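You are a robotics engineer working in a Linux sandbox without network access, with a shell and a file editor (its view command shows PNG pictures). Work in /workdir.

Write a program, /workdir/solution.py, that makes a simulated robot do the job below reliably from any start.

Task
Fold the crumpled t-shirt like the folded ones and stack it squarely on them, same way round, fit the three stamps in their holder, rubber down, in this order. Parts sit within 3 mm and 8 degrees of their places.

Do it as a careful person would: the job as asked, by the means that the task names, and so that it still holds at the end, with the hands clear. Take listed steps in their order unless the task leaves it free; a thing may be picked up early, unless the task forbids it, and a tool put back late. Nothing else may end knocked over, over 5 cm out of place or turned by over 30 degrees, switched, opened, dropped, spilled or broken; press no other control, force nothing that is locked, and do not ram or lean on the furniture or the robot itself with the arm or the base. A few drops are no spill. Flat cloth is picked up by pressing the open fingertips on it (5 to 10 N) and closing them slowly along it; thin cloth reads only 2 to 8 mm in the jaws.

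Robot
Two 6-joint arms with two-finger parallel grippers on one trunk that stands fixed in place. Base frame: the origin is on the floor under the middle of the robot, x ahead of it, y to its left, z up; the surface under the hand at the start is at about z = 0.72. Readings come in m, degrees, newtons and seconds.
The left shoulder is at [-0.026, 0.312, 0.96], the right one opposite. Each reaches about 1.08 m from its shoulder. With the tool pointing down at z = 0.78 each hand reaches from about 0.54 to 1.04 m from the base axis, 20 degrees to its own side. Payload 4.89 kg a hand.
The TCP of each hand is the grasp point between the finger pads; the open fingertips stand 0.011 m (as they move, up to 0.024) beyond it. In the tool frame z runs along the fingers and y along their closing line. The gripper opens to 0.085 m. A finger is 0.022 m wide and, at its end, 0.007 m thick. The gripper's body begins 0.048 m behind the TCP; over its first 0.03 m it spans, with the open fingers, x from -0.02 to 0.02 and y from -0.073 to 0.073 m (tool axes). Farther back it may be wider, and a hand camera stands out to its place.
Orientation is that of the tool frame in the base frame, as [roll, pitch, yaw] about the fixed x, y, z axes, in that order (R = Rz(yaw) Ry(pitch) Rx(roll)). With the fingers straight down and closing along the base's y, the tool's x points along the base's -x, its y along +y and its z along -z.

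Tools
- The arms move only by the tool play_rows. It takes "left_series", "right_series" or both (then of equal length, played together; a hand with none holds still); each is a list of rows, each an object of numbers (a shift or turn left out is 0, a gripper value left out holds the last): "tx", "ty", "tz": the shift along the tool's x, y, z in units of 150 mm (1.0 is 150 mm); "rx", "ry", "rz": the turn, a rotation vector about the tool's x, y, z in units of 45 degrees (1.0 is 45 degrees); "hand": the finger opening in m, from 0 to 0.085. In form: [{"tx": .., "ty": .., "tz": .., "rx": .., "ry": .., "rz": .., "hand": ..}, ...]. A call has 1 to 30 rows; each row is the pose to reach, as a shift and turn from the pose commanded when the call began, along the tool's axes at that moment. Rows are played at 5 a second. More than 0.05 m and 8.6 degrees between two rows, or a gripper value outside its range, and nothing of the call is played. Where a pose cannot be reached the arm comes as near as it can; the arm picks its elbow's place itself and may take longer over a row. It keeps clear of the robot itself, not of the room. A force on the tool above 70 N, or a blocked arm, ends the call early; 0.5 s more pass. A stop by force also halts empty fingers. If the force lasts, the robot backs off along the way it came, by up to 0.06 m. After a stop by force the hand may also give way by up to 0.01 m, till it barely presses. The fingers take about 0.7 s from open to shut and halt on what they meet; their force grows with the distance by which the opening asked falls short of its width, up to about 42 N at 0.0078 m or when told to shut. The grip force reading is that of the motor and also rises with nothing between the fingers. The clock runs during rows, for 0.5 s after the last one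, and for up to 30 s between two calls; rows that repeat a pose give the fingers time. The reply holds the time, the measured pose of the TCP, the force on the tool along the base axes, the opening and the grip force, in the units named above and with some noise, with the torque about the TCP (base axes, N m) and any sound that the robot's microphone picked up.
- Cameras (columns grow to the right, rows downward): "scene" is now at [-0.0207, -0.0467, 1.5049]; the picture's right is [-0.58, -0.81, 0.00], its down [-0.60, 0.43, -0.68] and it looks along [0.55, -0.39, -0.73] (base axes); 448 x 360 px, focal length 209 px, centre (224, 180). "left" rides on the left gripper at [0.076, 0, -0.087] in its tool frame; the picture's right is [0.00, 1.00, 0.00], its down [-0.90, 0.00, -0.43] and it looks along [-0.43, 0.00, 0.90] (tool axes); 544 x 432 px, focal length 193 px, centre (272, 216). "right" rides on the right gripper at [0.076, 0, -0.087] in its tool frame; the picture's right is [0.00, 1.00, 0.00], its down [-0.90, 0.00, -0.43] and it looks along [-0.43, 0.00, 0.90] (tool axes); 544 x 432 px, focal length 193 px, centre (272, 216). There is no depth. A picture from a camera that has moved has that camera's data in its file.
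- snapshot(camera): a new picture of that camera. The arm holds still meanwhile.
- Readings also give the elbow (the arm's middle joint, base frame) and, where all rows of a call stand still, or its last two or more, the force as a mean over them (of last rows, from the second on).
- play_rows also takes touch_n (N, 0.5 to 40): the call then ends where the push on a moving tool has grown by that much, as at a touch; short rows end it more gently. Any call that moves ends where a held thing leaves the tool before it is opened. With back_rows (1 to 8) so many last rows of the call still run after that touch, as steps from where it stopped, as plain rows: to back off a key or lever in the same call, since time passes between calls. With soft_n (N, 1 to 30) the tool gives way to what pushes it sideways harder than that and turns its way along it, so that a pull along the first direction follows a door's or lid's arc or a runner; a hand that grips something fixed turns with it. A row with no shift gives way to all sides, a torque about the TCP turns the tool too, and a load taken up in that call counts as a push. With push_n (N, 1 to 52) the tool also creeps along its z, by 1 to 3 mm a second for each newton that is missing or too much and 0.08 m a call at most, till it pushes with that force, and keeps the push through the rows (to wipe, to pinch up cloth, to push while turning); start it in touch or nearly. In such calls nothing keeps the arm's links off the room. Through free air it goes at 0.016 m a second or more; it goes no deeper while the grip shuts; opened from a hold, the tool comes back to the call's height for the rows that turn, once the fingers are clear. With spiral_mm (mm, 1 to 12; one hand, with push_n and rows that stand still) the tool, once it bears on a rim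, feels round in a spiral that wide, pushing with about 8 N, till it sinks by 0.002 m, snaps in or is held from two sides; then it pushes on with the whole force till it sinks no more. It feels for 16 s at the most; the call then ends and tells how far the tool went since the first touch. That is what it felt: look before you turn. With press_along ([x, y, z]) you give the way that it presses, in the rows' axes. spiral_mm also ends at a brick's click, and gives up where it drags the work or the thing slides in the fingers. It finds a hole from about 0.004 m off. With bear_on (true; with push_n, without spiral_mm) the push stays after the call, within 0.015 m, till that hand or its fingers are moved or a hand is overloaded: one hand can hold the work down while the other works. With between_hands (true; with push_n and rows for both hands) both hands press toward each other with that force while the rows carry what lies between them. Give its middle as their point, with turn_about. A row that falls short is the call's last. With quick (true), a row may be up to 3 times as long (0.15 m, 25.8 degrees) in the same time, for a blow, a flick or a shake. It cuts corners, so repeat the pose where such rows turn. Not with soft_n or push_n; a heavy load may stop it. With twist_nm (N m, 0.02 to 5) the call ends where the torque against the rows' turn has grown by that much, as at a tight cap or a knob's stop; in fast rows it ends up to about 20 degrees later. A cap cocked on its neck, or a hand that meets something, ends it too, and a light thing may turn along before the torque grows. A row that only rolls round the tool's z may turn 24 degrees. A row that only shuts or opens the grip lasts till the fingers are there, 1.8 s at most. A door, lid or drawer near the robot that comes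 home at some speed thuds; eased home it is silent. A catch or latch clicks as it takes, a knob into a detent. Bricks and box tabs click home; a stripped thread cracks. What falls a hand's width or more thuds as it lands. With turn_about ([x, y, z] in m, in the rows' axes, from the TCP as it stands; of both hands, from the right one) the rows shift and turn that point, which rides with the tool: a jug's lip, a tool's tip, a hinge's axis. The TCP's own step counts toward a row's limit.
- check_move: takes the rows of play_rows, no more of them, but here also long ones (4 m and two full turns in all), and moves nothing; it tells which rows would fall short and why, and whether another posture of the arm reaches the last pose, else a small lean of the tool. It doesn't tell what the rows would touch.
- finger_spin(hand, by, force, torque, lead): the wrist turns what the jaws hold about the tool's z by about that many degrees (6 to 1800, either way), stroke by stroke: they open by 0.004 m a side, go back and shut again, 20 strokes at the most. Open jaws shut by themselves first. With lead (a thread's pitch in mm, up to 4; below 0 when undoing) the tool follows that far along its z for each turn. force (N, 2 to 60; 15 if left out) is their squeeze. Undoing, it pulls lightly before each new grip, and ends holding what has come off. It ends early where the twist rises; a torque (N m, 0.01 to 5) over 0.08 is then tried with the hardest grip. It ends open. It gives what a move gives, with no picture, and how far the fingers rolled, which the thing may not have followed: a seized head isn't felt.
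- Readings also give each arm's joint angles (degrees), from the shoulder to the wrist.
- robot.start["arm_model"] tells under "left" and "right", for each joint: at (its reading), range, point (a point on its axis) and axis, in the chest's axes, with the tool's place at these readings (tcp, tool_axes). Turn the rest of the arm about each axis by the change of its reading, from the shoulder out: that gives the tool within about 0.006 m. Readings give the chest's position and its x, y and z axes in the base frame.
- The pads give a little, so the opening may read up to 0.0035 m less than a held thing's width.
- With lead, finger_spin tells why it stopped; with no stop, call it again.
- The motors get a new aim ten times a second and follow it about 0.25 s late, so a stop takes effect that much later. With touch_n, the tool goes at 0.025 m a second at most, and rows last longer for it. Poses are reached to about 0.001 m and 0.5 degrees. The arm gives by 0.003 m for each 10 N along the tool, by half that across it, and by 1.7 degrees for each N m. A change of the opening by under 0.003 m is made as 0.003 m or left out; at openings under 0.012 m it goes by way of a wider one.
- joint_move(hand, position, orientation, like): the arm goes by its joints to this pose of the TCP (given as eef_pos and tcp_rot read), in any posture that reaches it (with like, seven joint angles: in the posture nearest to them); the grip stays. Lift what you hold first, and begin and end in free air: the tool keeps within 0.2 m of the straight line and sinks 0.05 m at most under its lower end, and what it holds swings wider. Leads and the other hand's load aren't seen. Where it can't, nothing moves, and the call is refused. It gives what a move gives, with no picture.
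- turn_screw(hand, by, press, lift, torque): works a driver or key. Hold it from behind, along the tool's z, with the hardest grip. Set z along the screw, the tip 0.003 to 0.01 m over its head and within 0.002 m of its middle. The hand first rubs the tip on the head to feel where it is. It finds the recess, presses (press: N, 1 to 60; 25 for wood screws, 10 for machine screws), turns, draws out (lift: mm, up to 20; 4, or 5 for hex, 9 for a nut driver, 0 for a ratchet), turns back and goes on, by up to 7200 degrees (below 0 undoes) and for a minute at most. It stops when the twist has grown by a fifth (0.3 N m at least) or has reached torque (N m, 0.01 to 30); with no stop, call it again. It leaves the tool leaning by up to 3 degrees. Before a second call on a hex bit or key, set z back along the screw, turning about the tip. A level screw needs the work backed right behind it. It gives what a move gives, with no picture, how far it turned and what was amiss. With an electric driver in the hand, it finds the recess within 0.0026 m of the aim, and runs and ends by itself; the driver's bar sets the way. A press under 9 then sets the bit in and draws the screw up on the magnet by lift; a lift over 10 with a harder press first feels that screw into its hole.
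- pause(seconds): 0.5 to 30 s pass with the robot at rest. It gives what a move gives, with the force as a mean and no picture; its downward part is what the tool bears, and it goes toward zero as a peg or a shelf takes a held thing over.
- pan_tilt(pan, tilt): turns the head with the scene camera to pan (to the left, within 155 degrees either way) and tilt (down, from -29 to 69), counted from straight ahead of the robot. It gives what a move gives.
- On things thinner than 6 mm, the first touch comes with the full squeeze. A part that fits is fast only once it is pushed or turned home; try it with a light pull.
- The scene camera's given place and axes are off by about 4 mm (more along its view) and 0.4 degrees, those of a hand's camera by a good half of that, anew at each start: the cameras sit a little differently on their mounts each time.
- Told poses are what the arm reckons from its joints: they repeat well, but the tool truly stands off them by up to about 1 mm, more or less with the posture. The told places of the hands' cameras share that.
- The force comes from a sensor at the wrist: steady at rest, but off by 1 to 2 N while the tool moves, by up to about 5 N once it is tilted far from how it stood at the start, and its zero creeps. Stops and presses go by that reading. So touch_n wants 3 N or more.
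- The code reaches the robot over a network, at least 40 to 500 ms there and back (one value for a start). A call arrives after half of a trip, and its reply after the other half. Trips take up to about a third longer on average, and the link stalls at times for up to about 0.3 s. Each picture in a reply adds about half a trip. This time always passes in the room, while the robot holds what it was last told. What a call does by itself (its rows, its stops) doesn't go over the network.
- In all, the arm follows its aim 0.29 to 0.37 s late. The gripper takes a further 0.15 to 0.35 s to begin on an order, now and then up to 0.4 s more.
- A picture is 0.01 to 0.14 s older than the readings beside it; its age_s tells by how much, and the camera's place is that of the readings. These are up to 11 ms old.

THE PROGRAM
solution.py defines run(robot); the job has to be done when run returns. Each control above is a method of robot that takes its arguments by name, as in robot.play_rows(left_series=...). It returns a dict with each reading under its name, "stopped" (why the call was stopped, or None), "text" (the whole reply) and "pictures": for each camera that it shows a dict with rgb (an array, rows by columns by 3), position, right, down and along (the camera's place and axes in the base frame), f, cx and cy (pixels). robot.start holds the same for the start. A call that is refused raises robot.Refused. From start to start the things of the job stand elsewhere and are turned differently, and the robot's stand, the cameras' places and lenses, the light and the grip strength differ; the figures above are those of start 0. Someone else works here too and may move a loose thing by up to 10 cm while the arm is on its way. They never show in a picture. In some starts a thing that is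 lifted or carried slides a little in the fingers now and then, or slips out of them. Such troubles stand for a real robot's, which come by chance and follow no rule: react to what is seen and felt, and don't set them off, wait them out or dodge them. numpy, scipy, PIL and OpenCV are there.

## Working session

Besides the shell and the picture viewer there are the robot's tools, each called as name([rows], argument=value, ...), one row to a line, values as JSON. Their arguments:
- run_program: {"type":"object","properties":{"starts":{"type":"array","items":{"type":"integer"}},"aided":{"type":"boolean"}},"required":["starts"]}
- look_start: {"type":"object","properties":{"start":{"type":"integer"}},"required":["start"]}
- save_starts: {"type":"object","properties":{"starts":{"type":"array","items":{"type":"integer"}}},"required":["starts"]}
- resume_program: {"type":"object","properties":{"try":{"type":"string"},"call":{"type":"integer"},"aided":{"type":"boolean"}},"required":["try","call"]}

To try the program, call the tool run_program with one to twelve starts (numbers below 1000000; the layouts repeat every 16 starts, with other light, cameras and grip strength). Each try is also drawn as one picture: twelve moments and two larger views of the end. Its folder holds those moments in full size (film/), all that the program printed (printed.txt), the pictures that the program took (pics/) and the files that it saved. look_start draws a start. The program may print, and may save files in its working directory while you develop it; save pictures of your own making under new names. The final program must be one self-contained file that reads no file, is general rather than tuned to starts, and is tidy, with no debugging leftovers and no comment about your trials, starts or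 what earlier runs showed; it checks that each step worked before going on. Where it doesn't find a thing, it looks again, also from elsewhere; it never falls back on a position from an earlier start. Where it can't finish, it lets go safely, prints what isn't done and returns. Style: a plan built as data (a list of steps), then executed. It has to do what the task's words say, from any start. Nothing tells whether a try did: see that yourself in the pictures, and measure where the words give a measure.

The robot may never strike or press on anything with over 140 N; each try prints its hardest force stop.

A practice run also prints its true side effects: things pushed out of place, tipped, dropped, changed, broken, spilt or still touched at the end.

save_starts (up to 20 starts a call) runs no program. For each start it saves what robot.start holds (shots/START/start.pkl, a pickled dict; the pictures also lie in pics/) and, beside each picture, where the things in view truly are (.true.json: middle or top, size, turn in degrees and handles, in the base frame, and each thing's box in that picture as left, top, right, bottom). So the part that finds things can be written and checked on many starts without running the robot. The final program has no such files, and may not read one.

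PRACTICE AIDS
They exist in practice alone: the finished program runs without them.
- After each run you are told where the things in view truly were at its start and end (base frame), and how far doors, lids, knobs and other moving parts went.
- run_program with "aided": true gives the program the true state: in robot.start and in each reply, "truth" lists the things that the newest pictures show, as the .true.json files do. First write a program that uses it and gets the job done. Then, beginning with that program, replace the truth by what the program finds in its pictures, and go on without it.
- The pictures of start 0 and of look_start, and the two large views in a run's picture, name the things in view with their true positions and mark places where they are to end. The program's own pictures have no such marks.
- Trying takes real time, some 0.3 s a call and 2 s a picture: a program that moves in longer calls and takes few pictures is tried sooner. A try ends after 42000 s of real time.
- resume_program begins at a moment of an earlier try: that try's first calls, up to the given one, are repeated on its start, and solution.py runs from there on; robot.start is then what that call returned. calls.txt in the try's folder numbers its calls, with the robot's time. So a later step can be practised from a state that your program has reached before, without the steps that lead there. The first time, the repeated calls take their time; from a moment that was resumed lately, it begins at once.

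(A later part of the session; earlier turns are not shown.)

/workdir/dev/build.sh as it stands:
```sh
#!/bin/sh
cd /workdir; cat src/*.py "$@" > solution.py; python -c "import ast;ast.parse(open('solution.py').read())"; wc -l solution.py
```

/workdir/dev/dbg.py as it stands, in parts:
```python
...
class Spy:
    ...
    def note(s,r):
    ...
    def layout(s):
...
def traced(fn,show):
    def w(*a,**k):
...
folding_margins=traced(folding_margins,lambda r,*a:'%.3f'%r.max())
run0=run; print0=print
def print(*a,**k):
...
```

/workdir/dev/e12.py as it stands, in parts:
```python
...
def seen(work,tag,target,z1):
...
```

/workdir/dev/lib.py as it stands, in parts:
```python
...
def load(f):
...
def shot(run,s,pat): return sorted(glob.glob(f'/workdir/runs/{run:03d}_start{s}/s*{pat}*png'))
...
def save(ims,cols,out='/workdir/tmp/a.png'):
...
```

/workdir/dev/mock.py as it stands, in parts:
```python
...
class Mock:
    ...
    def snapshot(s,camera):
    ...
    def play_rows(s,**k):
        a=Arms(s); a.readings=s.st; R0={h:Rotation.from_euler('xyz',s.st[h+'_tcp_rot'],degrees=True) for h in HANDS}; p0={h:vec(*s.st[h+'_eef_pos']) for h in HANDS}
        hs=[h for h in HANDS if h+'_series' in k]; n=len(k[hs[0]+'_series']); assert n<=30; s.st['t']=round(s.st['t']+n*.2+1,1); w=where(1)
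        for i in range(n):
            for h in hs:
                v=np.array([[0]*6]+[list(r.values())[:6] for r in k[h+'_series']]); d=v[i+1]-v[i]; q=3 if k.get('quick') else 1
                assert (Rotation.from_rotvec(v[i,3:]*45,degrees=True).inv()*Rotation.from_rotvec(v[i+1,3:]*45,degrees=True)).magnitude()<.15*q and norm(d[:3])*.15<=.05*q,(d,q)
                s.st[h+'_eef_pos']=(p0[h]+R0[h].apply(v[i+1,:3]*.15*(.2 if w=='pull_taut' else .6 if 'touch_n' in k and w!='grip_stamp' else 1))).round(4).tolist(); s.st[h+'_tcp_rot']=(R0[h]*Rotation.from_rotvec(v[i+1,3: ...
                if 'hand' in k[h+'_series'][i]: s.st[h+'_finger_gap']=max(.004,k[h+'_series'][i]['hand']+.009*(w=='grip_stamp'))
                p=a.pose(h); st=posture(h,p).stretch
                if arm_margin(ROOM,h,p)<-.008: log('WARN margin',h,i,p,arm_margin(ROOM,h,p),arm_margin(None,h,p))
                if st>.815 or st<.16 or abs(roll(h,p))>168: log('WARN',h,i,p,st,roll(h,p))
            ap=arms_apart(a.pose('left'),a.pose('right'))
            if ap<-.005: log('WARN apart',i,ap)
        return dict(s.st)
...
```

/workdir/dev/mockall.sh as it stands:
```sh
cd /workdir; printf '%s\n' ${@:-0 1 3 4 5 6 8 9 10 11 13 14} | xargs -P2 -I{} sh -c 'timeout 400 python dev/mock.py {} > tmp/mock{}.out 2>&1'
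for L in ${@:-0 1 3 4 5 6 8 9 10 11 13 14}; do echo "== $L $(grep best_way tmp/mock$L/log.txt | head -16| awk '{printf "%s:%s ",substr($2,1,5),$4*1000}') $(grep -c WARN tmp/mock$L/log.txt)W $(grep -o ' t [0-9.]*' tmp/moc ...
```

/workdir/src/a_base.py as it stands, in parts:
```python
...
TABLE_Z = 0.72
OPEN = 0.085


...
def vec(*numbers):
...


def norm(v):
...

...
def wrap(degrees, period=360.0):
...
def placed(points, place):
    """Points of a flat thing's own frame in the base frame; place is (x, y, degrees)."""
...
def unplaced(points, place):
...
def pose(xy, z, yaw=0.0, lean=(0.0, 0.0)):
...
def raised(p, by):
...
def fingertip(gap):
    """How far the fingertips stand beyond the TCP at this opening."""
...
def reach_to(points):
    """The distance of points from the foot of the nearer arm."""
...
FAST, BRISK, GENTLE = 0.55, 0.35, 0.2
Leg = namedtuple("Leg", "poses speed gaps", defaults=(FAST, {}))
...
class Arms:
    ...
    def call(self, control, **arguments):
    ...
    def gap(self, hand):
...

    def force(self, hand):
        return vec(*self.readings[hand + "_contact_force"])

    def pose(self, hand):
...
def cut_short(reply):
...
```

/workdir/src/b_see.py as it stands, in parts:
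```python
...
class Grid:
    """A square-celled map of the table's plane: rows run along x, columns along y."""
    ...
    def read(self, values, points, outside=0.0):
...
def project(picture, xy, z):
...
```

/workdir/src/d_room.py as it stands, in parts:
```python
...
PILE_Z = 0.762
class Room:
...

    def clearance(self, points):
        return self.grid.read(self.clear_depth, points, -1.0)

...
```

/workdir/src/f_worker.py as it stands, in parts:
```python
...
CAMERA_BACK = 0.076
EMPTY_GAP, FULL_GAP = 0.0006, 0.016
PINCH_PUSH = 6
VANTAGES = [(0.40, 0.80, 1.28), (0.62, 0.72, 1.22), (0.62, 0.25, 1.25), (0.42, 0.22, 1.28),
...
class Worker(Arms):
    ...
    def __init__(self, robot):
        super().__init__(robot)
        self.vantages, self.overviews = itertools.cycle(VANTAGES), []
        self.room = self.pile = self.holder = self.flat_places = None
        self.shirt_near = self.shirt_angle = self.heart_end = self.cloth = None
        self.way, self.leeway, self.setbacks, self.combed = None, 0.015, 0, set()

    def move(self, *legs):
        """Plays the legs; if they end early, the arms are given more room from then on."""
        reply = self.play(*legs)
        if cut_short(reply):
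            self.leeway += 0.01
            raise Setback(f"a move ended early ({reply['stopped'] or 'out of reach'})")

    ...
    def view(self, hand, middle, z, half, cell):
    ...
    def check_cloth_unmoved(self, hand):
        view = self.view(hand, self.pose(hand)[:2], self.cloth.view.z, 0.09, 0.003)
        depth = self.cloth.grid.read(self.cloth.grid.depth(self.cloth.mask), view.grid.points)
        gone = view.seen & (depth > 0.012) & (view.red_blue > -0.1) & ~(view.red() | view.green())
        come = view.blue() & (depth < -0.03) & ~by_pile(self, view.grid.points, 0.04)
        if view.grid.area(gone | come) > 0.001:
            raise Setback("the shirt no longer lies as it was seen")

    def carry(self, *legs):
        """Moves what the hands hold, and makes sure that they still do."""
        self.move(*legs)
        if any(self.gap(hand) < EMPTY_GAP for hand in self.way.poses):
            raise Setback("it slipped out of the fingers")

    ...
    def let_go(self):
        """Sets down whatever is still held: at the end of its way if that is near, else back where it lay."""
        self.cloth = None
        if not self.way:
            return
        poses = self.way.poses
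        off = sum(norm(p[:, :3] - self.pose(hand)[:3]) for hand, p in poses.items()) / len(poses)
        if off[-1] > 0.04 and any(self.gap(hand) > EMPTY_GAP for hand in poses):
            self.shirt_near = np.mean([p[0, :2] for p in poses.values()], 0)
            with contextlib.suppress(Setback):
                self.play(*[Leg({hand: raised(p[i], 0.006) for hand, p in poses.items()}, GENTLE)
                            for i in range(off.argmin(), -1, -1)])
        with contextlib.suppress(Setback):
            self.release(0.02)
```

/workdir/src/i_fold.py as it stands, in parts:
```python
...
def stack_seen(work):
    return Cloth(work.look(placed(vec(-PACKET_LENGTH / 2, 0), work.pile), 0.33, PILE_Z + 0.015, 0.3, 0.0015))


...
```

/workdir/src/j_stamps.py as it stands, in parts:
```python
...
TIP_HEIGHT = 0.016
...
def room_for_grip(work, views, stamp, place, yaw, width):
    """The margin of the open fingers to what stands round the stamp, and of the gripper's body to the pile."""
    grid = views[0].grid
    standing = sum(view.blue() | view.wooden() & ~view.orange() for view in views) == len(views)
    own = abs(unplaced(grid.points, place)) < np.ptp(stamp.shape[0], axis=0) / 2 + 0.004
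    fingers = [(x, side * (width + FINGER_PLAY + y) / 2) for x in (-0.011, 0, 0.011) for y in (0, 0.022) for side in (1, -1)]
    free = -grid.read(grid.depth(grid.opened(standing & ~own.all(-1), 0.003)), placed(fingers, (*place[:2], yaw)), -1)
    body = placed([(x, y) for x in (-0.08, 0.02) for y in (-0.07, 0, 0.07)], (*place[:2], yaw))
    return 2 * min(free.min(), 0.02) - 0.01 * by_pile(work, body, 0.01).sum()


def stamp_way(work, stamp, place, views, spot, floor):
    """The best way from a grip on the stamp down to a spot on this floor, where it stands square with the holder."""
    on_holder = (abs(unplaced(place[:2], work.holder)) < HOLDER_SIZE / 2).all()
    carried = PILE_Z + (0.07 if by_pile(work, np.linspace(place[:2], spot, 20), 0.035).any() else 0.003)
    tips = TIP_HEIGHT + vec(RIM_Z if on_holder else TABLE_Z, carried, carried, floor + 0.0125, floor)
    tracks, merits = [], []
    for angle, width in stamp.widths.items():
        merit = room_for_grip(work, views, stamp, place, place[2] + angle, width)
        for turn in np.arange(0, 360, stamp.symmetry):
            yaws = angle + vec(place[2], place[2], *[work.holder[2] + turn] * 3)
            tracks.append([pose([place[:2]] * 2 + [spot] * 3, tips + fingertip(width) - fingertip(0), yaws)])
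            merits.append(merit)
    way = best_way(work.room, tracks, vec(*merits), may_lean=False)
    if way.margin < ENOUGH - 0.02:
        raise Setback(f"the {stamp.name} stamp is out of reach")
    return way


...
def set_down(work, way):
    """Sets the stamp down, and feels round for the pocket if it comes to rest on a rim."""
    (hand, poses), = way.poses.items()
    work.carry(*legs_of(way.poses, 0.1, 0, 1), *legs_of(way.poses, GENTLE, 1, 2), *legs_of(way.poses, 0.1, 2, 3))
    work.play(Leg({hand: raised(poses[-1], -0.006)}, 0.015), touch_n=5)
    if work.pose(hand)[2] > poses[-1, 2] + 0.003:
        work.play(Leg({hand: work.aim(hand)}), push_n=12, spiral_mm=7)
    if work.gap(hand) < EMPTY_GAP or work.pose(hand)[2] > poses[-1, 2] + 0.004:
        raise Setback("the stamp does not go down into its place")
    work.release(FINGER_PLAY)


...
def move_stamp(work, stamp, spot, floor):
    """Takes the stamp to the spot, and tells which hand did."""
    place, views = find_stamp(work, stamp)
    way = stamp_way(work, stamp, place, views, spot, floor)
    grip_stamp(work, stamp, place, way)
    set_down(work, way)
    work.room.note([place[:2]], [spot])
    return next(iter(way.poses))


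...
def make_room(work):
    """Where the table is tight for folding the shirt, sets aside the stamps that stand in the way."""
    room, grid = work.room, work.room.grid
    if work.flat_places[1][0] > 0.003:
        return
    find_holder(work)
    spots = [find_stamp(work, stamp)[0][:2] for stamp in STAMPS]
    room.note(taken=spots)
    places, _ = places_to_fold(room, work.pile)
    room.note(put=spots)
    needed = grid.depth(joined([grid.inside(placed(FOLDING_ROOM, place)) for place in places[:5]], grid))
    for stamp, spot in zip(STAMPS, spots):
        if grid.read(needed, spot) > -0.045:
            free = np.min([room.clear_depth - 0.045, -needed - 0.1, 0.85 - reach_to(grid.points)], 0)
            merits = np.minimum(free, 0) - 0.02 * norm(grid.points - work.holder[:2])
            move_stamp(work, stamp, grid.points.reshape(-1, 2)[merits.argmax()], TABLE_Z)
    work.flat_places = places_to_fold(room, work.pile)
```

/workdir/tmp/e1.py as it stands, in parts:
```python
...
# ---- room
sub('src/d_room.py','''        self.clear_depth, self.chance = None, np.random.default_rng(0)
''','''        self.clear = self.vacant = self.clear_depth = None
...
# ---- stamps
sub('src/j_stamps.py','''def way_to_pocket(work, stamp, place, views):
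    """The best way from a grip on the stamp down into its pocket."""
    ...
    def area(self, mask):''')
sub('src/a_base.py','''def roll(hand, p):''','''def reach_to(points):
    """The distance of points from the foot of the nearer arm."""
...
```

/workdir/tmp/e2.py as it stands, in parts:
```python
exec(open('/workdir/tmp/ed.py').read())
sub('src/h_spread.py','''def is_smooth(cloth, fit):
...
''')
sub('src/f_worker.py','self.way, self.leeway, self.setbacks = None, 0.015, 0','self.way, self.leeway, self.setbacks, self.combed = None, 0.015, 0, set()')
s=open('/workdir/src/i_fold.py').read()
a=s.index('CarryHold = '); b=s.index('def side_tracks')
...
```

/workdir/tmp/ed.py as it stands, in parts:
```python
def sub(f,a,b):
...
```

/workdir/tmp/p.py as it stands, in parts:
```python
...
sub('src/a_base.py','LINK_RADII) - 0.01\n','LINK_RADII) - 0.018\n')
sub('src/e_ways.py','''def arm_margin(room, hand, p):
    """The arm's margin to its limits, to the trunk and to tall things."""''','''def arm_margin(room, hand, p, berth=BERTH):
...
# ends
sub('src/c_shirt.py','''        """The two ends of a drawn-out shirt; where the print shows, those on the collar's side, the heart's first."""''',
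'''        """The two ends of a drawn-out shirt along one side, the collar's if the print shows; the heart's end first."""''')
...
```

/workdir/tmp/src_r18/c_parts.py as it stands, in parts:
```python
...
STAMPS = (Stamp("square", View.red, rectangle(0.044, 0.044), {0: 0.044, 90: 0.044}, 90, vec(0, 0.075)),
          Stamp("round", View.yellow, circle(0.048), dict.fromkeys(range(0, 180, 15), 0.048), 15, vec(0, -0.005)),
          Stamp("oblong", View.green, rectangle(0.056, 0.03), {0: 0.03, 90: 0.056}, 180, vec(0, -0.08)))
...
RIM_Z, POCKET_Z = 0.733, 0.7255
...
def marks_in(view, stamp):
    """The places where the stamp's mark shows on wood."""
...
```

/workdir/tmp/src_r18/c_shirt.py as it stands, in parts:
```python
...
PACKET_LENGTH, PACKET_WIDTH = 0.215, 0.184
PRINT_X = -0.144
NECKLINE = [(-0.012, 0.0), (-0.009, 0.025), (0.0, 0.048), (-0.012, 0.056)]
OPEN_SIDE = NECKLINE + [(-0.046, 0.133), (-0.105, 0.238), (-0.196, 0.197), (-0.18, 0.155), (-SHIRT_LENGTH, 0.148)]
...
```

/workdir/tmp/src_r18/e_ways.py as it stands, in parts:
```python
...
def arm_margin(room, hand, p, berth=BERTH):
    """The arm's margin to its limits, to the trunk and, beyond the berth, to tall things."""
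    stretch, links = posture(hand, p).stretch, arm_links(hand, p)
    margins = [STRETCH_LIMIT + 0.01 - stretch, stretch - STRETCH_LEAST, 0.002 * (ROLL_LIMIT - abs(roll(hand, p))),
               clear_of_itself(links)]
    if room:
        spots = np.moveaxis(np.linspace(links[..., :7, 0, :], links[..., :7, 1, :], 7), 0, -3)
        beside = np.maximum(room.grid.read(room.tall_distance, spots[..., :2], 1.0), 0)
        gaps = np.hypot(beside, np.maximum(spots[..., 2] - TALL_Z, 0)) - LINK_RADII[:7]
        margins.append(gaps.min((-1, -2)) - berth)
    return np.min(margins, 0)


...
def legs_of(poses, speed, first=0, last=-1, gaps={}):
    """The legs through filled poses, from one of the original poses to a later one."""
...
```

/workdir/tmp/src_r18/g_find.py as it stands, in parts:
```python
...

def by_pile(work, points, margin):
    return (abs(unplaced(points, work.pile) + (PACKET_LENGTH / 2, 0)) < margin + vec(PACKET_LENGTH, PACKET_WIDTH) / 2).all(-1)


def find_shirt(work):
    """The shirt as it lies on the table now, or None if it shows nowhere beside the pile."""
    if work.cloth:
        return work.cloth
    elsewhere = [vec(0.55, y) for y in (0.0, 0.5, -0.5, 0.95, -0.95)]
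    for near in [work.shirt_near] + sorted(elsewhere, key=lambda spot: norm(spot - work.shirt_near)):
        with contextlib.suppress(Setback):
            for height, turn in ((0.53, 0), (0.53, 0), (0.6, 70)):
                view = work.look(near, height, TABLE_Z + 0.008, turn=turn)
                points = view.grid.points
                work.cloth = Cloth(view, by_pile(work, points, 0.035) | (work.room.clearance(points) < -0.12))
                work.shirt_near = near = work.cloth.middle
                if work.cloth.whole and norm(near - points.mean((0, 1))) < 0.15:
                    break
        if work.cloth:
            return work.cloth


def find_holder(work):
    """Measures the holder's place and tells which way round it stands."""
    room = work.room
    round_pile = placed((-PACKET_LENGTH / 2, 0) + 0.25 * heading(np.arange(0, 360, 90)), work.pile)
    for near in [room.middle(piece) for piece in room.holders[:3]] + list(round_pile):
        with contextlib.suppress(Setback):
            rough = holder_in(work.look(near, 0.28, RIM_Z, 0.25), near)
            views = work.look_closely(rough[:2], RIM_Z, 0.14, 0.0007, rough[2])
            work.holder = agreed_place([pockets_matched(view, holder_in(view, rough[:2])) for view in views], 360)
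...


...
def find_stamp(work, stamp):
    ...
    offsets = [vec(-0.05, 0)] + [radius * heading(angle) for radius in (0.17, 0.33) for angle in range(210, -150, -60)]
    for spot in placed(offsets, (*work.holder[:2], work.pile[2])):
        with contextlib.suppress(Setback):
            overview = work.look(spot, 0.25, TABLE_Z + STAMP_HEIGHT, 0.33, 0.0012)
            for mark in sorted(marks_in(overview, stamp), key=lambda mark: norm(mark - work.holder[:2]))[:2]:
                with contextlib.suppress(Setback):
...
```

View /workdir/tmp/a.png

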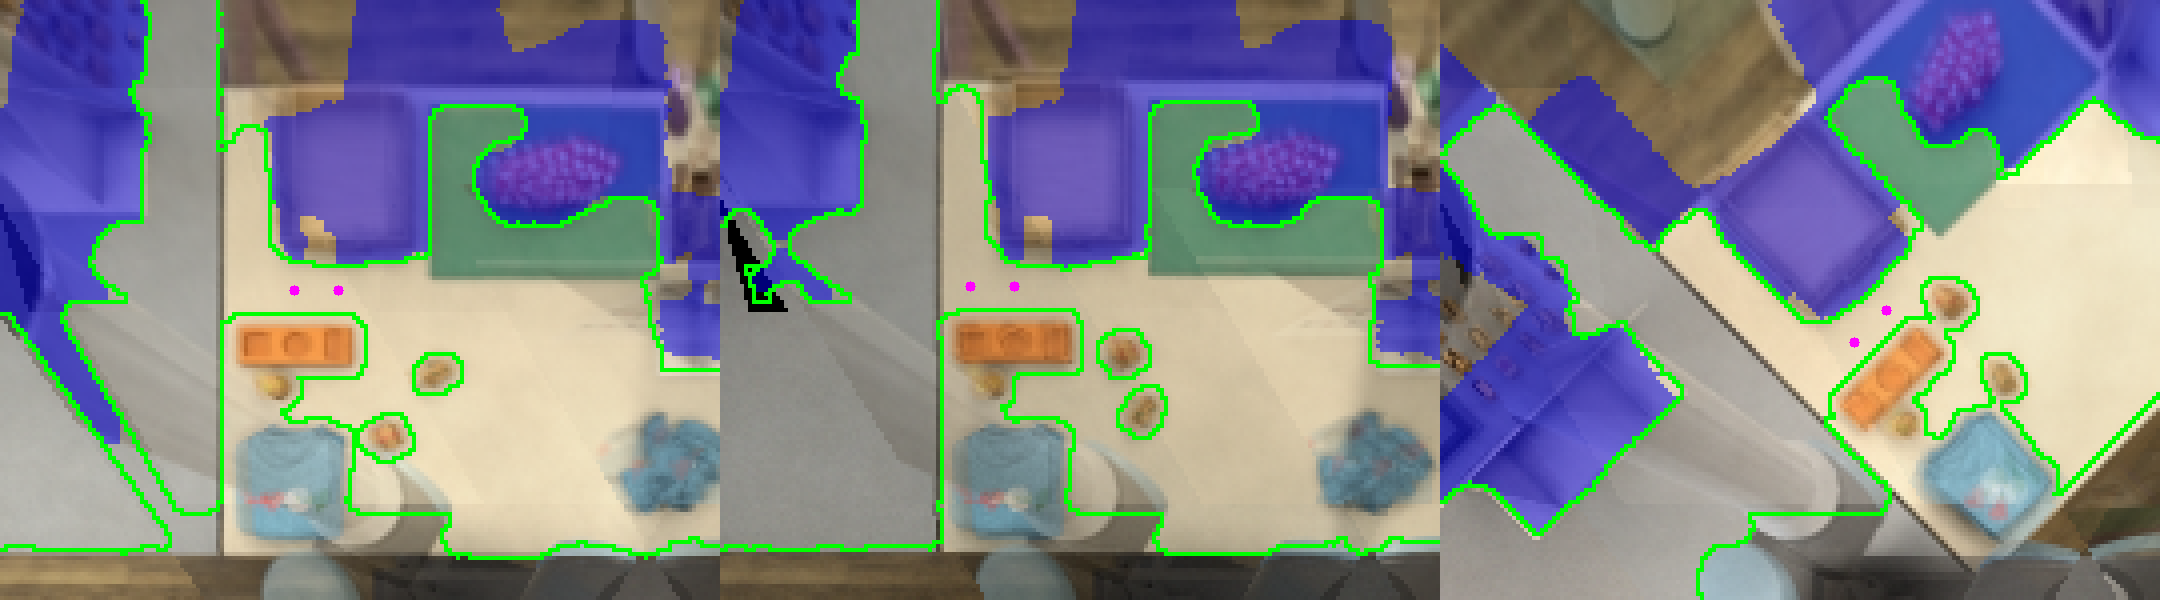

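```bash
cd /workdir; cat > tmp/e3.py <<'EOF'
exec(open('/workdir/tmp/ed.py').read())
sub('src/j_stamps.py','''            free = np.min([room.clear_depth - 0.045, -needed - 0.1, 0.85 - reach_to(grid.points)], 0)
''','''            free = np.min([room.clear_depth - 0.06, room.tall_distance - 0.16, -needed - 0.1,
                           0.2 - abs(reach_to(grid.points) - 0.58)], 0)
''')
sub('src/j_stamps.py','''    work.room.note([place[:2]], [spot])
''','''    work.room.note([place[:2]], [spot])
    work.stamps_near[stamp.name] = [spot]
''')
sub('src/g_find.py','''    for spot in placed(offsets, (*work.holder[:2], work.pile[2])):
''','''    for spot in [*work.stamps_near.get(stamp.name, ()), *placed(offsets, (*work.holder[:2], work.pile[2]))]:
''')
sub('src/g_find.py','key=lambda mark: norm(mark - work.holder[:2]))[:2]:','key=lambda mark: norm(mark - spot))[:2]:')
sub('src/f_worker.py','self.way, self.leeway, self.setbacks, self.combed = None, 0.015, 0, set()','self.stamps_near, self.combed = {}, set()\n        self.way, self.leeway, self.setbacks = None, 0.015, 0')
EOF
python tmp/e3.py; sh dev/build.sh dev/dbg.py; NOISE=1 SEED=3 timeout 575 sh dev/mockall.sh 9 13 10 6; grep -h -E 'MOVED|WARN' tmp/mock{9,13,10,6}/log.txt
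```

```text
1931 solution.py
== 9 stamp:84 stamp:103 draw_:77 broad:29 lay_f:15 first:-98 first:-23 first:-74 first:17 first:-19 first:49 first:-16 first:-9 first:-40 first:8 first:-21  0W  t 370.6
== 13 stamp:86 stamp:126 draw_:66 broad:18 lay_f:22 first:-53 first:20 first:1 first:35 first:-9 first:24 carry:75 stamp:121 stamp:110 stamp:97  4W  t 357.6
== 10 stamp:11 draw_:64 broad:26 lay_f:15 first:3 first:-2 first:-2 first:-12 first:16 first:26 first:-4 first:20 carry:64 stamp:102 stamp:118 stamp:73  0W  t 338.8
== 6 stamp:21 stamp:85 draw_:30 broad:28 lay_f:35 first:41 first:-22 first:8 first:-19 first:35 first:4 carry:40 stamp:84 stamp:101 stamp:79  0W  t 352.0
MOVED square [0.424 0.517] [0.604 0.908]
MOVED oblong [0.55  0.418] [0.348 0.908]
MOVED square [0.604 0.908] [0.603 0.779]
MOVED round [0.523 0.738] [0.604 0.699]
MOVED oblong [0.348 0.908] [0.606 0.624]
MOVED square [0.584 0.48 ] [0.588 0.908]
MOVED oblong [0.47  0.445] [0.492 0.908]
WARN margin right 3 [ 0.57   0.204  0.747 44.36  -7.823 -3.454] -0.009804953182069483 0.08058038010066315
WARN margin right 0 [ 0.57   0.204  0.747 44.36  -7.823 -3.454] -0.009804953182069483 0.08058038010066315
WARN margin right 1 [ 0.57   0.204  0.747 44.36  -7.823 -3.454] -0.009804953182069483 0.08058038010066315
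WARN margin right 2 [ 0.57   0.204  0.747 44.36  -7.823 -3.454] -0.009804953182069483 0.08058038010066315
MOVED square [0.588 0.908] [0.607 0.782]
MOVED round [0.522 0.744] [0.608 0.702]
MOVED oblong [0.492 0.908] [0.609 0.627]
MOVED square [0.608 0.462] [0.676 0.756]
MOVED square [0.676 0.756] [0.558 0.731]
MOVED round [0.467 0.739] [0.559 0.651]
MOVED oblong [0.465 0.614] [0.561 0.576]
MOVED square [0.684 0.273] [0.5   0.572]
MOVED oblong [0.535 0.168] [0.404 0.588]
MOVED square [0.5   0.572] [0.485 0.446]
MOVED round [0.445 0.363] [0.541 0.39 ]
MOVED oblong [0.404 0.588] [0.594 0.337]
```

```bash
cd /workdir; cat dev/e7.py; cat > dev/e13.py <<'EOF'

sd0=set_down
def set_down(work,way):
    (hand,poses),=way.poses.items()
    if LAYOUT==12:
        p=pose((0.45,0.2),1.05,90,(0,-75)); work.move(Leg({hand:raised(poses[0],.15)},GENTLE))
        q=pose((0.45,-0.02),1.05,-90,(0,75))
        work.move(Leg({hand:pose((0.45,0.2),1.05,poses[0,3])},BRISK)); work.move(Leg({hand:pose((0.45,0.2),1.05,poses[0,3],(-60,-80))},BRISK))
        work.call('pan_tilt',pan=20,tilt=40); work.snapshot('scene')
        work.move(Leg({hand:pose((0.45,0.2),1.05,poses[0,3])},BRISK)); work.move(Leg({hand:raised(poses[0],.15)},BRISK))
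    sd0(work,way)
def setup(spy):
    global LAYOUT; LAYOUT=spy.layout()
PLAN=PLAN[:2]+PLAN[7:]
EOF
sh dev/build.sh dev/dbg.py dev/e13.py
```

```text
def setup(spy):
    PLAN[1:6]=[]
1945 solution.py
```

run_program(starts=[12,9,6,13,15,7], aided=true)

```text
start 12: the program ran to its end; ended at 183 s after 95 calls; force stops 0; side effects: none; picture: runs/019_start12/film.png
truly, at the start (base frame, m): blue t-shirt middle [0.462, -0.009, 0.755], its own corners (two of the hem, then the upper outer ends) [[0.416, -0.017, 0.723], [0.458, -0.021, 0.721], [0.512, -0.078, 0.721], [0.436, 0.092, 0.721]], the middle of its top edge [0.514, 0.009, 0.727], 20% lying open; square stamp middle [0.504, 0.436, 0.736], turned 160.0 degrees; round stamp middle [0.575, 0.737, 0.736], turned -90.0 degrees; oblong stamp middle [0.585, 0.549, 0.736], turned 137.0 degrees; folded blue t-shirt middle [0.383, 0.653, 0.751], turned -89.0 degrees; folded blue t-shirt middle [0.394, 0.646, 0.73], turned -91.0 degrees; gift crate leaflet middle [0.691, -0.28, 0.853], turned 90.0 degrees
truly, at the end (base frame, m): blue t-shirt middle [0.462, -0.009, 0.755], its own corners (two of the hem, then the upper outer ends) [[0.416, -0.017, 0.723], [0.458, -0.021, 0.721], [0.512, -0.078, 0.721], [0.436, 0.092, 0.721]], the middle of its top edge [0.514, 0.009, 0.727], 20% lying open; square stamp middle [0.656, 0.725, 0.742], turned 180.0 degrees; round stamp middle [0.655, 0.645, 0.742], turned -90.0 degrees; oblong stamp middle [0.654, 0.57, 0.742], turned 90.0 degrees
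All steps are done.

start 9: the program ran to its end; ended at 289 s after 114 calls; force stops 0; side effects: none; picture: runs/019_start9/film.png
truly, at the start (base frame, m): blue t-shirt middle [0.364, -0.062, 0.755], its own corners (two of the hem, then the upper outer ends) [[0.318, -0.063, 0.723], [0.358, -0.074, 0.721], [0.402, -0.139, 0.721], [0.355, 0.042, 0.721]], the middle of its top edge [0.418, -0.053, 0.726], 21% lying open; square stamp middle [0.424, 0.517, 0.736], turned -64.0 degrees; round stamp middle [0.523, 0.738, 0.736], turned -113.0 degrees; oblong stamp middle [0.55, 0.418, 0.736], turned 35.0 degrees; folded blue t-shirt middle [0.333, 0.703, 0.751], turned -89.0 degrees; gift crate leaflet middle [0.641, -0.23, 0.853], turned 90.0 degrees
truly, at the end (base frame, m): blue t-shirt middle [0.364, -0.062, 0.755], its own corners (two of the hem, then the upper outer ends) [[0.318, -0.063, 0.723], [0.358, -0.074, 0.721], [0.402, -0.139, 0.721], [0.355, 0.042, 0.721]], the middle of its top edge [0.418, -0.053, 0.726], 21% lying open; square stamp middle [0.604, 0.775, 0.742], turned -90.0 degrees; round stamp middle [0.605, 0.695, 0.742], turned -113.0 degrees; oblong stamp middle [0.605, 0.622, 0.742], turned 90.0 degrees
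All steps are done.

start 6: the program ran to its end; ended at 295 s after 127 calls; force stops 0; side effects: none; picture: runs/019_start6/film.png
truly, at the start (base frame, m): blue t-shirt middle [0.852, -0.318, 0.755], its own corners (two of the hem, then the upper outer ends) [[0.816, -0.346, 0.723], [0.854, -0.331, 0.721], [0.928, -0.357, 0.721], [0.783, -0.24, 0.721]], the middle of its top edge [0.891, -0.279, 0.726], 21% lying open; square stamp middle [0.684, 0.273, 0.736], turned -48.0 degrees; round stamp middle [0.445, 0.363, 0.736], turned -51.0 degrees; oblong stamp middle [0.535, 0.168, 0.736], turned -61.0 degrees
truly, at the end (base frame, m): blue t-shirt middle [0.852, -0.318, 0.755], its own corners (two of the hem, then the upper outer ends) [[0.816, -0.346, 0.723], [0.854, -0.331, 0.721], [0.928, -0.357, 0.721], [0.783, -0.24, 0.721]], the middle of its top edge [0.891, -0.279, 0.726], 21% lying open; square stamp middle [0.482, 0.445, 0.742], turned -46.0 degrees; round stamp middle [0.537, 0.389, 0.742], turned -52.0 degrees; oblong stamp middle [0.589, 0.337, 0.742], turned -45.0 degrees
All steps are done.

start 13: the program ran to its end; ended at 321 s after 126 calls; force stops 0; side effects: none; picture: runs/019_start13/film.png
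truly, at the start (base frame, m): blue t-shirt middle [0.355, -0.019, 0.755], its own corners (two of the hem, then the upper outer ends) [[0.311, -0.006, 0.723], [0.346, -0.028, 0.721], [0.369, -0.103, 0.721], [0.377, 0.083, 0.721]], the middle of its top edge [0.41, -0.026, 0.727], 21% lying open; square stamp middle [0.584, 0.48, 0.736], turned -152.0 degrees; round stamp middle [0.522, 0.744, 0.736], turned -80.0 degrees; oblong stamp middle [0.47, 0.445, 0.736], turned -130.0 degrees; folded blue t-shirt middle [0.333, 0.703, 0.751], turned -89.0 degrees; gift crate leaflet middle [0.641, -0.23, 0.853], turned 90.0 degrees; short divider middle [0.83, -0.075, 0.751], turned 180.0 degrees; short divider middle [0.83, -0.135, 0.751], turned 180.0 degrees
truly, at the end (base frame, m): blue t-shirt middle [0.355, -0.019, 0.755], its own corners (two of the hem, then the upper outer ends) [[0.311, -0.006, 0.723], [0.346, -0.028, 0.721], [0.369, -0.103, 0.721], [0.377, 0.083, 0.721]], the middle of its top edge [0.41, -0.026, 0.727], 21% lying open; square stamp middle [0.605, 0.775, 0.742], turned 180.0 degrees; round stamp middle [0.605, 0.695, 0.742], turned -81.0 degrees; oblong stamp middle [0.605, 0.62, 0.742], turned -90.0 degrees
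All steps are done.

start 15: the program ran to its end; ended at 288 s after 126 calls; force stops 0; side effects: none; picture: runs/019_start15/film.png
truly, at the start (base frame, m): blue t-shirt middle [0.326, -0.047, 0.755], its own corners (two of the hem, then the upper outer ends) [[0.28, -0.042, 0.723], [0.319, -0.057, 0.721], [0.355, -0.127, 0.721], [0.329, 0.058, 0.721]], the middle of its top edge [0.381, -0.044, 0.726], 21% lying open; square stamp middle [0.588, 0.328, 0.736], turned 171.0 degrees; round stamp middle [0.523, 0.706, 0.736], turned -83.0 degrees; oblong stamp middle [0.523, 0.525, 0.736], turned 13.0 degrees; folded blue t-shirt middle [0.333, 0.603, 0.751], turned -89.0 degrees; folded blue t-shirt middle [0.344, 0.596, 0.73], turned -91.0 degrees; gift crate leaflet middle [0.641, -0.33, 0.853], turned 90.0 degrees; short divider middle [0.83, -0.175, 0.751], turned 180.0 degrees
truly, at the end (base frame, m): blue t-shirt middle [0.326, -0.047, 0.755], its own corners (two of the hem, then the upper outer ends) [[0.28, -0.042, 0.723], [0.319, -0.057, 0.721], [0.355, -0.127, 0.721], [0.329, 0.058, 0.721]], the middle of its top edge [0.381, -0.044, 0.726], 21% lying open; square stamp middle [0.605, 0.675, 0.742], turned -180.0 degrees; round stamp middle [0.605, 0.595, 0.742], turned -83.0 degrees; oblong stamp middle [0.605, 0.52, 0.742], turned 90.0 degrees
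fit the square stamp: a move ended early (stopped in row 6 (left hand): the held thing left the tool; the commanded pose is now the measured one)
All steps are done.

start 7: the program ran to its end; ended at 191 s after 78 calls; force stops 0; side effects: none; picture: runs/019_start7/film.png
truly, at the start (base frame, m): blue t-shirt middle [0.39, -0.868, 0.755], its own corners (two of the hem, then the upper outer ends) [[0.344, -0.87, 0.723], [0.384, -0.88, 0.721], [0.43, -0.944, 0.721], [0.378, -0.765, 0.721]], the middle of its top edge [0.444, -0.858, 0.727], 21% lying open; square stamp middle [0.622, -0.387, 0.736], turned -40.0 degrees; round stamp middle [0.566, -0.056, 0.736], turned -93.0 degrees; oblong stamp middle [0.574, -0.142, 0.736], turned 13.0 degrees; folded blue t-shirt middle [0.383, -0.147, 0.751], turned -89.0 degrees; folded blue t-shirt middle [0.394, -0.154, 0.73], turned -91.0 degrees
truly, at the end (base frame, m): blue t-shirt middle [0.39, -0.868, 0.755], its own corners (two of the hem, then the upper outer ends) [[0.344, -0.87, 0.723], [0.384, -0.88, 0.721], [0.43, -0.944, 0.721], [0.378, -0.765, 0.721]], the middle of its top edge [0.444, -0.858, 0.727], 21% lying open; square stamp middle [0.655, -0.076, 0.742], turned 2.0 degrees; round stamp middle [0.655, -0.156, 0.742], turned -93.0 degrees; oblong stamp middle [0.655, -0.228, 0.742], turned 90.0 degrees
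All steps are done.
```

```bash
cd /workdir; ls runs/019_start12/ | grep scene; python - <<'EOF'
exec(open('/workdir/dev/lib.py').read())
ims=[]
for f in shot(19,12,'scene_*set_down'):
    p=load(f); j=p['joints'][0]; u,v=project(p,j[:2],j[2]); ims.append(cv2.resize(cv2.getRectSubPix(p['rgb'],(90,90),(float(u),float(v))),(450,450),interpolation=cv2.INTER_CUBIC))
save(ims,3); print('OK')
EOF
grep -A12 -B6 'left the tool' runs/019_start15/log.txt | cut -c1-200 | head -40
```

```text
s005_scene_survey.json
s005_scene_survey.png
s038_scene_move_stamp-set_down.json
s038_scene_move_stamp-set_down.png
s062_scene_move_stamp-set_down.json
s062_scene_move_stamp-set_down.png
s086_scene_move_stamp-set_down.json
s086_scene_move_stamp-set_down.png
OK
  # stamp_way best_way 0.088 ltall@0.0:88,lfar@1.0:176 {'left': ([0.72, 0.76, 0.76, -0.45], [0.61, 0.68, 0.76, -0.0, 0.0, 0.0])} cpu 0.2
67 grip_stamp left=14 right=14 real 11 t 187.1  l [0.7156, 0.7639, 0.8035] F[0.3, -0.4, 0.1] g0.058/0.1 r [0.02, -0.7703, 1.2002] F[0.3, -0.1, 0.9] g0.0852/0.1
68 snap left move_stamp-grip_stamp 0.21 0.838
69 grip_stamp left=3 real 3 t 188.5  l [0.7157, 0.7645, 0.7804] F[0.3, -0.1, 0.4] g0.058/0.1
70 grip_stamp left=5 touch=7 real 4 t 190.3  l [0.7157, 0.7636, 0.7571] F[0.3, -0.7, -0.2] g0.058/0.1
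71 grip_stamp left=1 real 4 t 191.6  l [0.7156, 0.7636, 0.7572] F[0.2, -0.7, 0.3] g0.0439/24.4
72 carry left=9 real 6 t 193.4 STOP 6 (left hand): the held thing left the tool l [0.6435, 0.7042, 0.8023] F[0.4, -0.1, -0.2] g0.0341/0.1
PRINT fit the square stamp: a move ended early (stopped in row 6 (left hand): the held thing left the tool; the commanded pose is now the measured one)
73 let_go left=6 real 5 t 195.3  l [0.7156, 0.768, 0.7741] F[-4.8, 4.8, 18.1] g0.0364/4.4
74 release left=5 real 10 t 198.7  l [0.7155, 0.7648, 0.8541] F[0.4, -0.1, -0.2] g0.0572/0.1
75 look left=3 right=3 real 6 t 200.7  l [0.7162, 0.7636, 1.0021] F[0.3, -0.5, -0.3] g0.0848/0.0 r [0.0202, -0.7705, 1.2001] F[0.5, 0.4, 0.0] g0.0852/0.2
76 snap left find_stamp-look 0.21 0.838
77 look_closely left=6 right=6 real 5 t 202.9  l [0.7156, 0.8637, 0.8666] F[0.2, -0.1, 0.4] g0.0848/0.1 r [0.0199, -0.7695, 1.1997] F[-0.1, 0.0, 0.2] g0.0852/0.0
78 snap left find_stamp-look_closely 0.21 0.838
79 look_closely left=12 right=12 real 7 t 206.2  l [0.716, 0.7114, 0.8666] F[0.5, -0.1, 0.5] g0.0848/0.1 r [0.0199, -0.7696, 1.1998] F[-0.1, -0.2, 0.4] g0.0852/0.0
80 snap left find_stamp-look_closely 0.21 0.838
  # find_stamp agreed_place [0.7134, 0.7903, 36.7496] from [[0.7159, 0.7911, 36.7308], [0.7109, 0.7896, 36.7685]] cpu 0.0
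  # stamp_way best_way 0.092 ltall@1.2:92,lfar@1.0:165 {'left': ([0.71, 0.79, 0.76, 36.75], [0.61, 0.68, 0.76, -0.0, 0.0, 0.0])} cpu 0.2
81 grip_stamp left=10 right=10 real 7 t 209.3  l [0.7125, 0.7904, 0.8023] F[0.1, -0.7, 0.3] g0.058/0.1 r [0.0202, -0.7705, 1.2] F[-0.4, 0.5, 0.3] g0.0852/0.1
82 snap left move_stamp-grip_stamp 0.21 0.838
```

View /workdir/tmp/a.png

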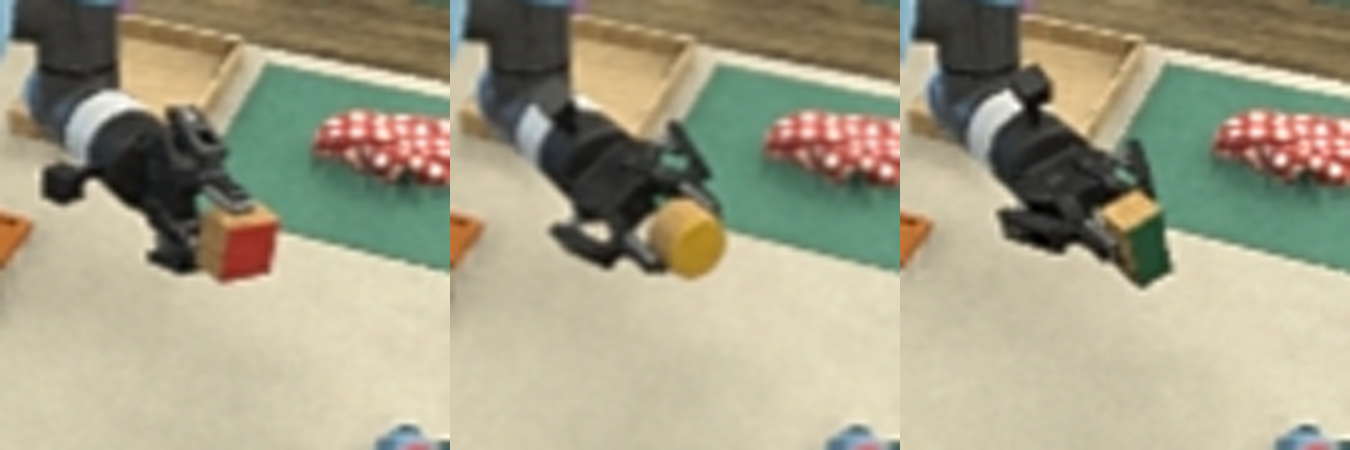

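```bash
cd /workdir; cat > tmp/e4.py <<'EOF'
exec(open('/workdir/tmp/ed.py').read())
sub('src/a_base.py','''    def force(self, hand):''','''    def holds(self, hand):
        return self.gap(hand) > EMPTY_GAP and self.readings[hand + "_grasp_force"] > 1.5

    def force(self, hand):''')
sub('src/f_worker.py','EMPTY_GAP, FULL_GAP = 0.0006, 0.016\n','FULL_GAP = 0.016\n')
sub('src/a_base.py','OPEN = 0.085\n','OPEN, EMPTY_GAP = 0.085, 0.0006\n')
sub('src/f_worker.py','if any(self.gap(hand) < EMPTY_GAP for hand in self.way.poses):','if not all(map(self.holds, self.way.poses)):')
sub('src/f_worker.py','any(self.gap(hand) > EMPTY_GAP for hand in poses)','any(map(self.holds, poses))')
sub('src/f_worker.py','''        if cut_short(reply):
            self.leeway += 0.01
''','''        if cut_short(reply):
            self.leeway += 0.0 if "left the tool" in reply["text"] else 0.01
''')
sub('src/j_stamps.py','if work.gap(hand) < EMPTY_GAP or work.pose','if not work.holds(hand) or work.pose')
sub('src/j_stamps.py','''def stamp_way(''','''def lowest_path(work, stamp, start, end):
    """A waypoint, and the height at which the stamp then passes the holder, the other stamps and the pile."""
    vias = (start + end) / 2 + Grid((-0.2, -0.2), (0.21, 0.21), 0.025).points.reshape(-1, 2)
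    paths = np.vstack([np.linspace(start, vias, 12), np.linspace(vias, end, 12)])

    def too_near(distances, wanted):
        return distances.min(0) < min(wanted, distances[0, 0] - 0.002, distances[-1, 0] - 0.002)

    heights = np.full(len(vias), RIM_Z + 0.006)
    for name in {rest.name for rest in STAMPS} - {stamp.name}:
        spots = work.stamps_near.get(name)
        heights[np.any([too_near(norm(paths - spot), 0.072) for spot in spots], 0) if spots else ...] = PILE_Z + 0.003
    heights[too_near(from_pile(work, paths), 0.06)] = PILE_Z + 0.07
    astray = too_near(work.room.tall_distance_at(paths), 0.15)
    best = np.argmin(heights + astray + 0.05 * (norm(vias - start) + norm(vias - end)))
    return vias[best], heights[best]


def stamp_way(''')
sub('src/j_stamps.py','''    carried = PILE_Z + (0.07 if by_pile(work, np.linspace(place[:2], spot, 20), 0.035).any() else 0.003)
    tips = TIP_HEIGHT + vec(RIM_Z if on_holder else TABLE_Z, carried, carried, floor + 0.0125, floor)
''','''    via, height = lowest_path(work, stamp, place[:2], spot)
    path = [place[:2], place[:2], via, spot, spot, spot]
    tips = TIP_HEIGHT + vec(RIM_Z if on_holder else TABLE_Z, *[height + 0.005 * on_holder] * 3, floor + 0.0125, floor)
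''')
sub('src/j_stamps.py','''        for turn in np.arange(0, 360, stamp.symmetry):
            yaws = angle + vec(place[2], place[2], *[work.holder[2] + turn] * 3)
            tracks.append([pose([place[:2]] * 2 + [spot] * 3, tips + fingertip(width) - fingertip(0), yaws)])
''','''        for turn in wrap(work.holder[2] - place[2] + np.arange(0, 360, stamp.symmetry)):
            yaws = place[2] + angle + turn * vec(0, 0, 0.5, 1, 1, 1)
            tracks.append([pose(path, tips + fingertip(width) - fingertip(0), yaws)])
''')
sub('src/j_stamps.py','*legs_of(way.poses, GENTLE, 1, 2), *legs_of(way.poses, 0.1, 2, 3))','*legs_of(way.poses, GENTLE, 1, 3), *legs_of(way.poses, 0.1, 3, 4))')
sub('src/g_find.py','''def by_pile(work, points, margin):
    return (abs(unplaced(points, work.pile) + (PACKET_LENGTH / 2, 0)) < margin + vec(PACKET_LENGTH, PACKET_WIDTH) / 2).all(-1)
''','''def from_pile(work, points):
    """How far points lie outside the pile's edges."""
    return np.max(abs(unplaced(points, work.pile) - PACKET_MIDDLE) - vec(PACKET_LENGTH, PACKET_WIDTH) / 2, -1)
''')
sub('src/g_find.py','by_pile(work, points, 0.035) |','(from_pile(work, points) < 0.035) |')
sub('src/f_worker.py','~by_pile(self, view.grid.points, 0.04)','(from_pile(self, view.grid.points) > 0.04)')
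sub('src/j_stamps.py','by_pile(work, body, 0.01).sum()','np.sum(from_pile(work, body) < 0.01)')
sub('src/c_shirt.py','PRINT_X = -0.144\n','PACKET_MIDDLE, PRINT_X = vec(-PACKET_LENGTH / 2, 0), -0.144\n')
sub('src/g_find.py','placed((-PACKET_LENGTH / 2, 0) + 0.25','placed(PACKET_MIDDLE + 0.25')
s=open('/workdir/src/i_fold.py').read().replace('vec(-PACKET_LENGTH / 2, 0)','PACKET_MIDDLE'); open('/workdir/src/i_fold.py','w').write(s)
sub('src/d_room.py','''    def clearance(self, points):''','''    def tall_distance_at(self, points):
        return np.maximum(self.grid.read(self.tall_distance, points, 1.0), 0)

    def clearance(self, points):''')
sub('src/e_ways.py','''        beside = np.maximum(room.grid.read(room.tall_distance, spots[..., :2], 1.0), 0)
        gaps = np.hypot(beside, np.maximum''','''        gaps = np.hypot(room.tall_distance_at(spots[..., :2]), np.maximum''')
sub('src/g_find.py','''            for mark in sorted(marks_in(overview, stamp), key=lambda mark: norm(mark - spot))[:2]:
''','''            seen = {each.name: marks for each in STAMPS if (marks := marks_in(overview, each))}
            work.stamps_near.update(seen)
            for mark in sorted(seen.get(stamp.name, ()), key=lambda mark: norm(mark - spot))[:2]:
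''')
sub('dev/mock.py',"                p=a.pose(h);","                s.st[h+'_grasp_force']=15; p=a.pose(h);")
sub('dev/dbg.py',"run0=run;","lowest_path=traced(lowest_path,lambda r,w,s,a,b:'%s %s %s %.3f %s'%(a,r[0],b,r[1],w.stamps_near))\nrun0=run;")
EOF
python tmp/e4.py; grep -n by_pile src/*.py; sh dev/build.sh dev/dbg.py dev/e12.py; sed -i "s/^def setup(spy):$/def setup(spy):/" dev/e12.py; sh dev/build.sh dev/dbg.py;  NOISE=1 SEED=4 timeout 575 sh dev/mockall.sh 9 0 3 14; grep -h -E 'lowest_path|WARN' tmp/mock{9,0,3,14}/log.txt | cut -c1-110
```

```text
1981 solution.py
1959 solution.py
== 9 stamp:84 stamp:70 draw_:77 broad:29 lay_f:15 first:-100 first:-29 first:-72 first:8 first:-11 first:49 first:-15 first:-9 first:-40 first:10 first:-22  0W  t 367.4
== 0 draw_:32 broad:71 lay_f:34 first:43 first:27 first:33 carry:60 stamp:98 stamp:113 stamp:104  0W  t 272.8
== 3 draw_:30 broad:54 lay_f:41 first:30 first:-22 first:86 first:12 first:35 carry:61 stamp:106 stamp:94 stamp:70  0W  t 287.0
== 14 stamp:84 draw_:55 broad:30 lay_f:22 first:-34 first:5 first:9 first:35 first:24 carry:30 stamp:86 stamp:94 stamp:69  0W  t 332.8
  # stamp_way lowest_path [0.424 0.517] [0.589 0.588] [0.604 0.908] 0.739 {'square': [array([0.424, 0.517])], 
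  # stamp_way lowest_path [0.55  0.418] [0.624 0.813] [0.348 0.908] 0.739 {'square': [array([0.604, 0.908])], 
  # stamp_way lowest_path [0.604 0.908] [0.603 0.843] [0.603 0.779] 0.739 {'square': [array([0.604, 0.908])], 
  # stamp_way lowest_path [0.523 0.738] [0.539 0.719] [0.604 0.699] 0.739 {'square': [array([0.603, 0.779])], 
  # stamp_way lowest_path [0.348 0.908] [0.502 0.866] [0.606 0.624] 0.765 {'square': [array([0.603, 0.779])], 
  # stamp_way lowest_path [ 0.444 -0.35 ] [ 0.652 -0.338] [ 0.659 -0.076] 0.739 {'square': [array([ 0.444, -0.
  # stamp_way lowest_path [ 0.57  -0.093] [ 0.59  -0.124] [ 0.66  -0.156] 0.739 {'square': [array([ 0.659, -0.
  # stamp_way lowest_path [ 0.559 -0.271] [ 0.61  -0.251] [ 0.662 -0.231] 0.739 {'square': [array([ 0.659, -0.
  # stamp_way lowest_path [ 0.573 -0.381] [ 0.64  -0.275] [ 0.656 -0.069] 0.739 {'square': [array([ 0.573, -0.
  # stamp_way lowest_path [ 0.568 -0.068] [ 0.613 -0.133] [ 0.658 -0.149] 0.739 {'square': [array([ 0.656, -0.
  # stamp_way lowest_path [ 0.571 -0.22 ] [ 0.615 -0.222] [ 0.659 -0.224] 0.739 {'square': [array([ 0.656, -0.
  # stamp_way lowest_path [0.532 0.336] [0.624 0.617] [0.716 0.748] 0.739 {'square': [array([0.532, 0.336])], 
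  # stamp_way lowest_path [0.716 0.748] [0.658 0.713] [0.601 0.679] 0.739 {'square': [array([0.716, 0.748])], 
  # stamp_way lowest_path [0.512 0.667] [0.559 0.633] [0.607 0.599] 0.765 {'square': [array([0.601, 0.678])], 
  # stamp_way lowest_path [0.52  0.607] [0.566 0.515] [0.612 0.524] 0.739 {'square': [array([0.601, 0.679])], 
```

```bash
cd /workdir; sed -i 's/RIM_Z + 0.006)/RIM_Z + 0.009)/' src/j_stamps.py; sh dev/build.sh dev/dbg.py dev/e12.py
```

```text
1981 solution.py
```

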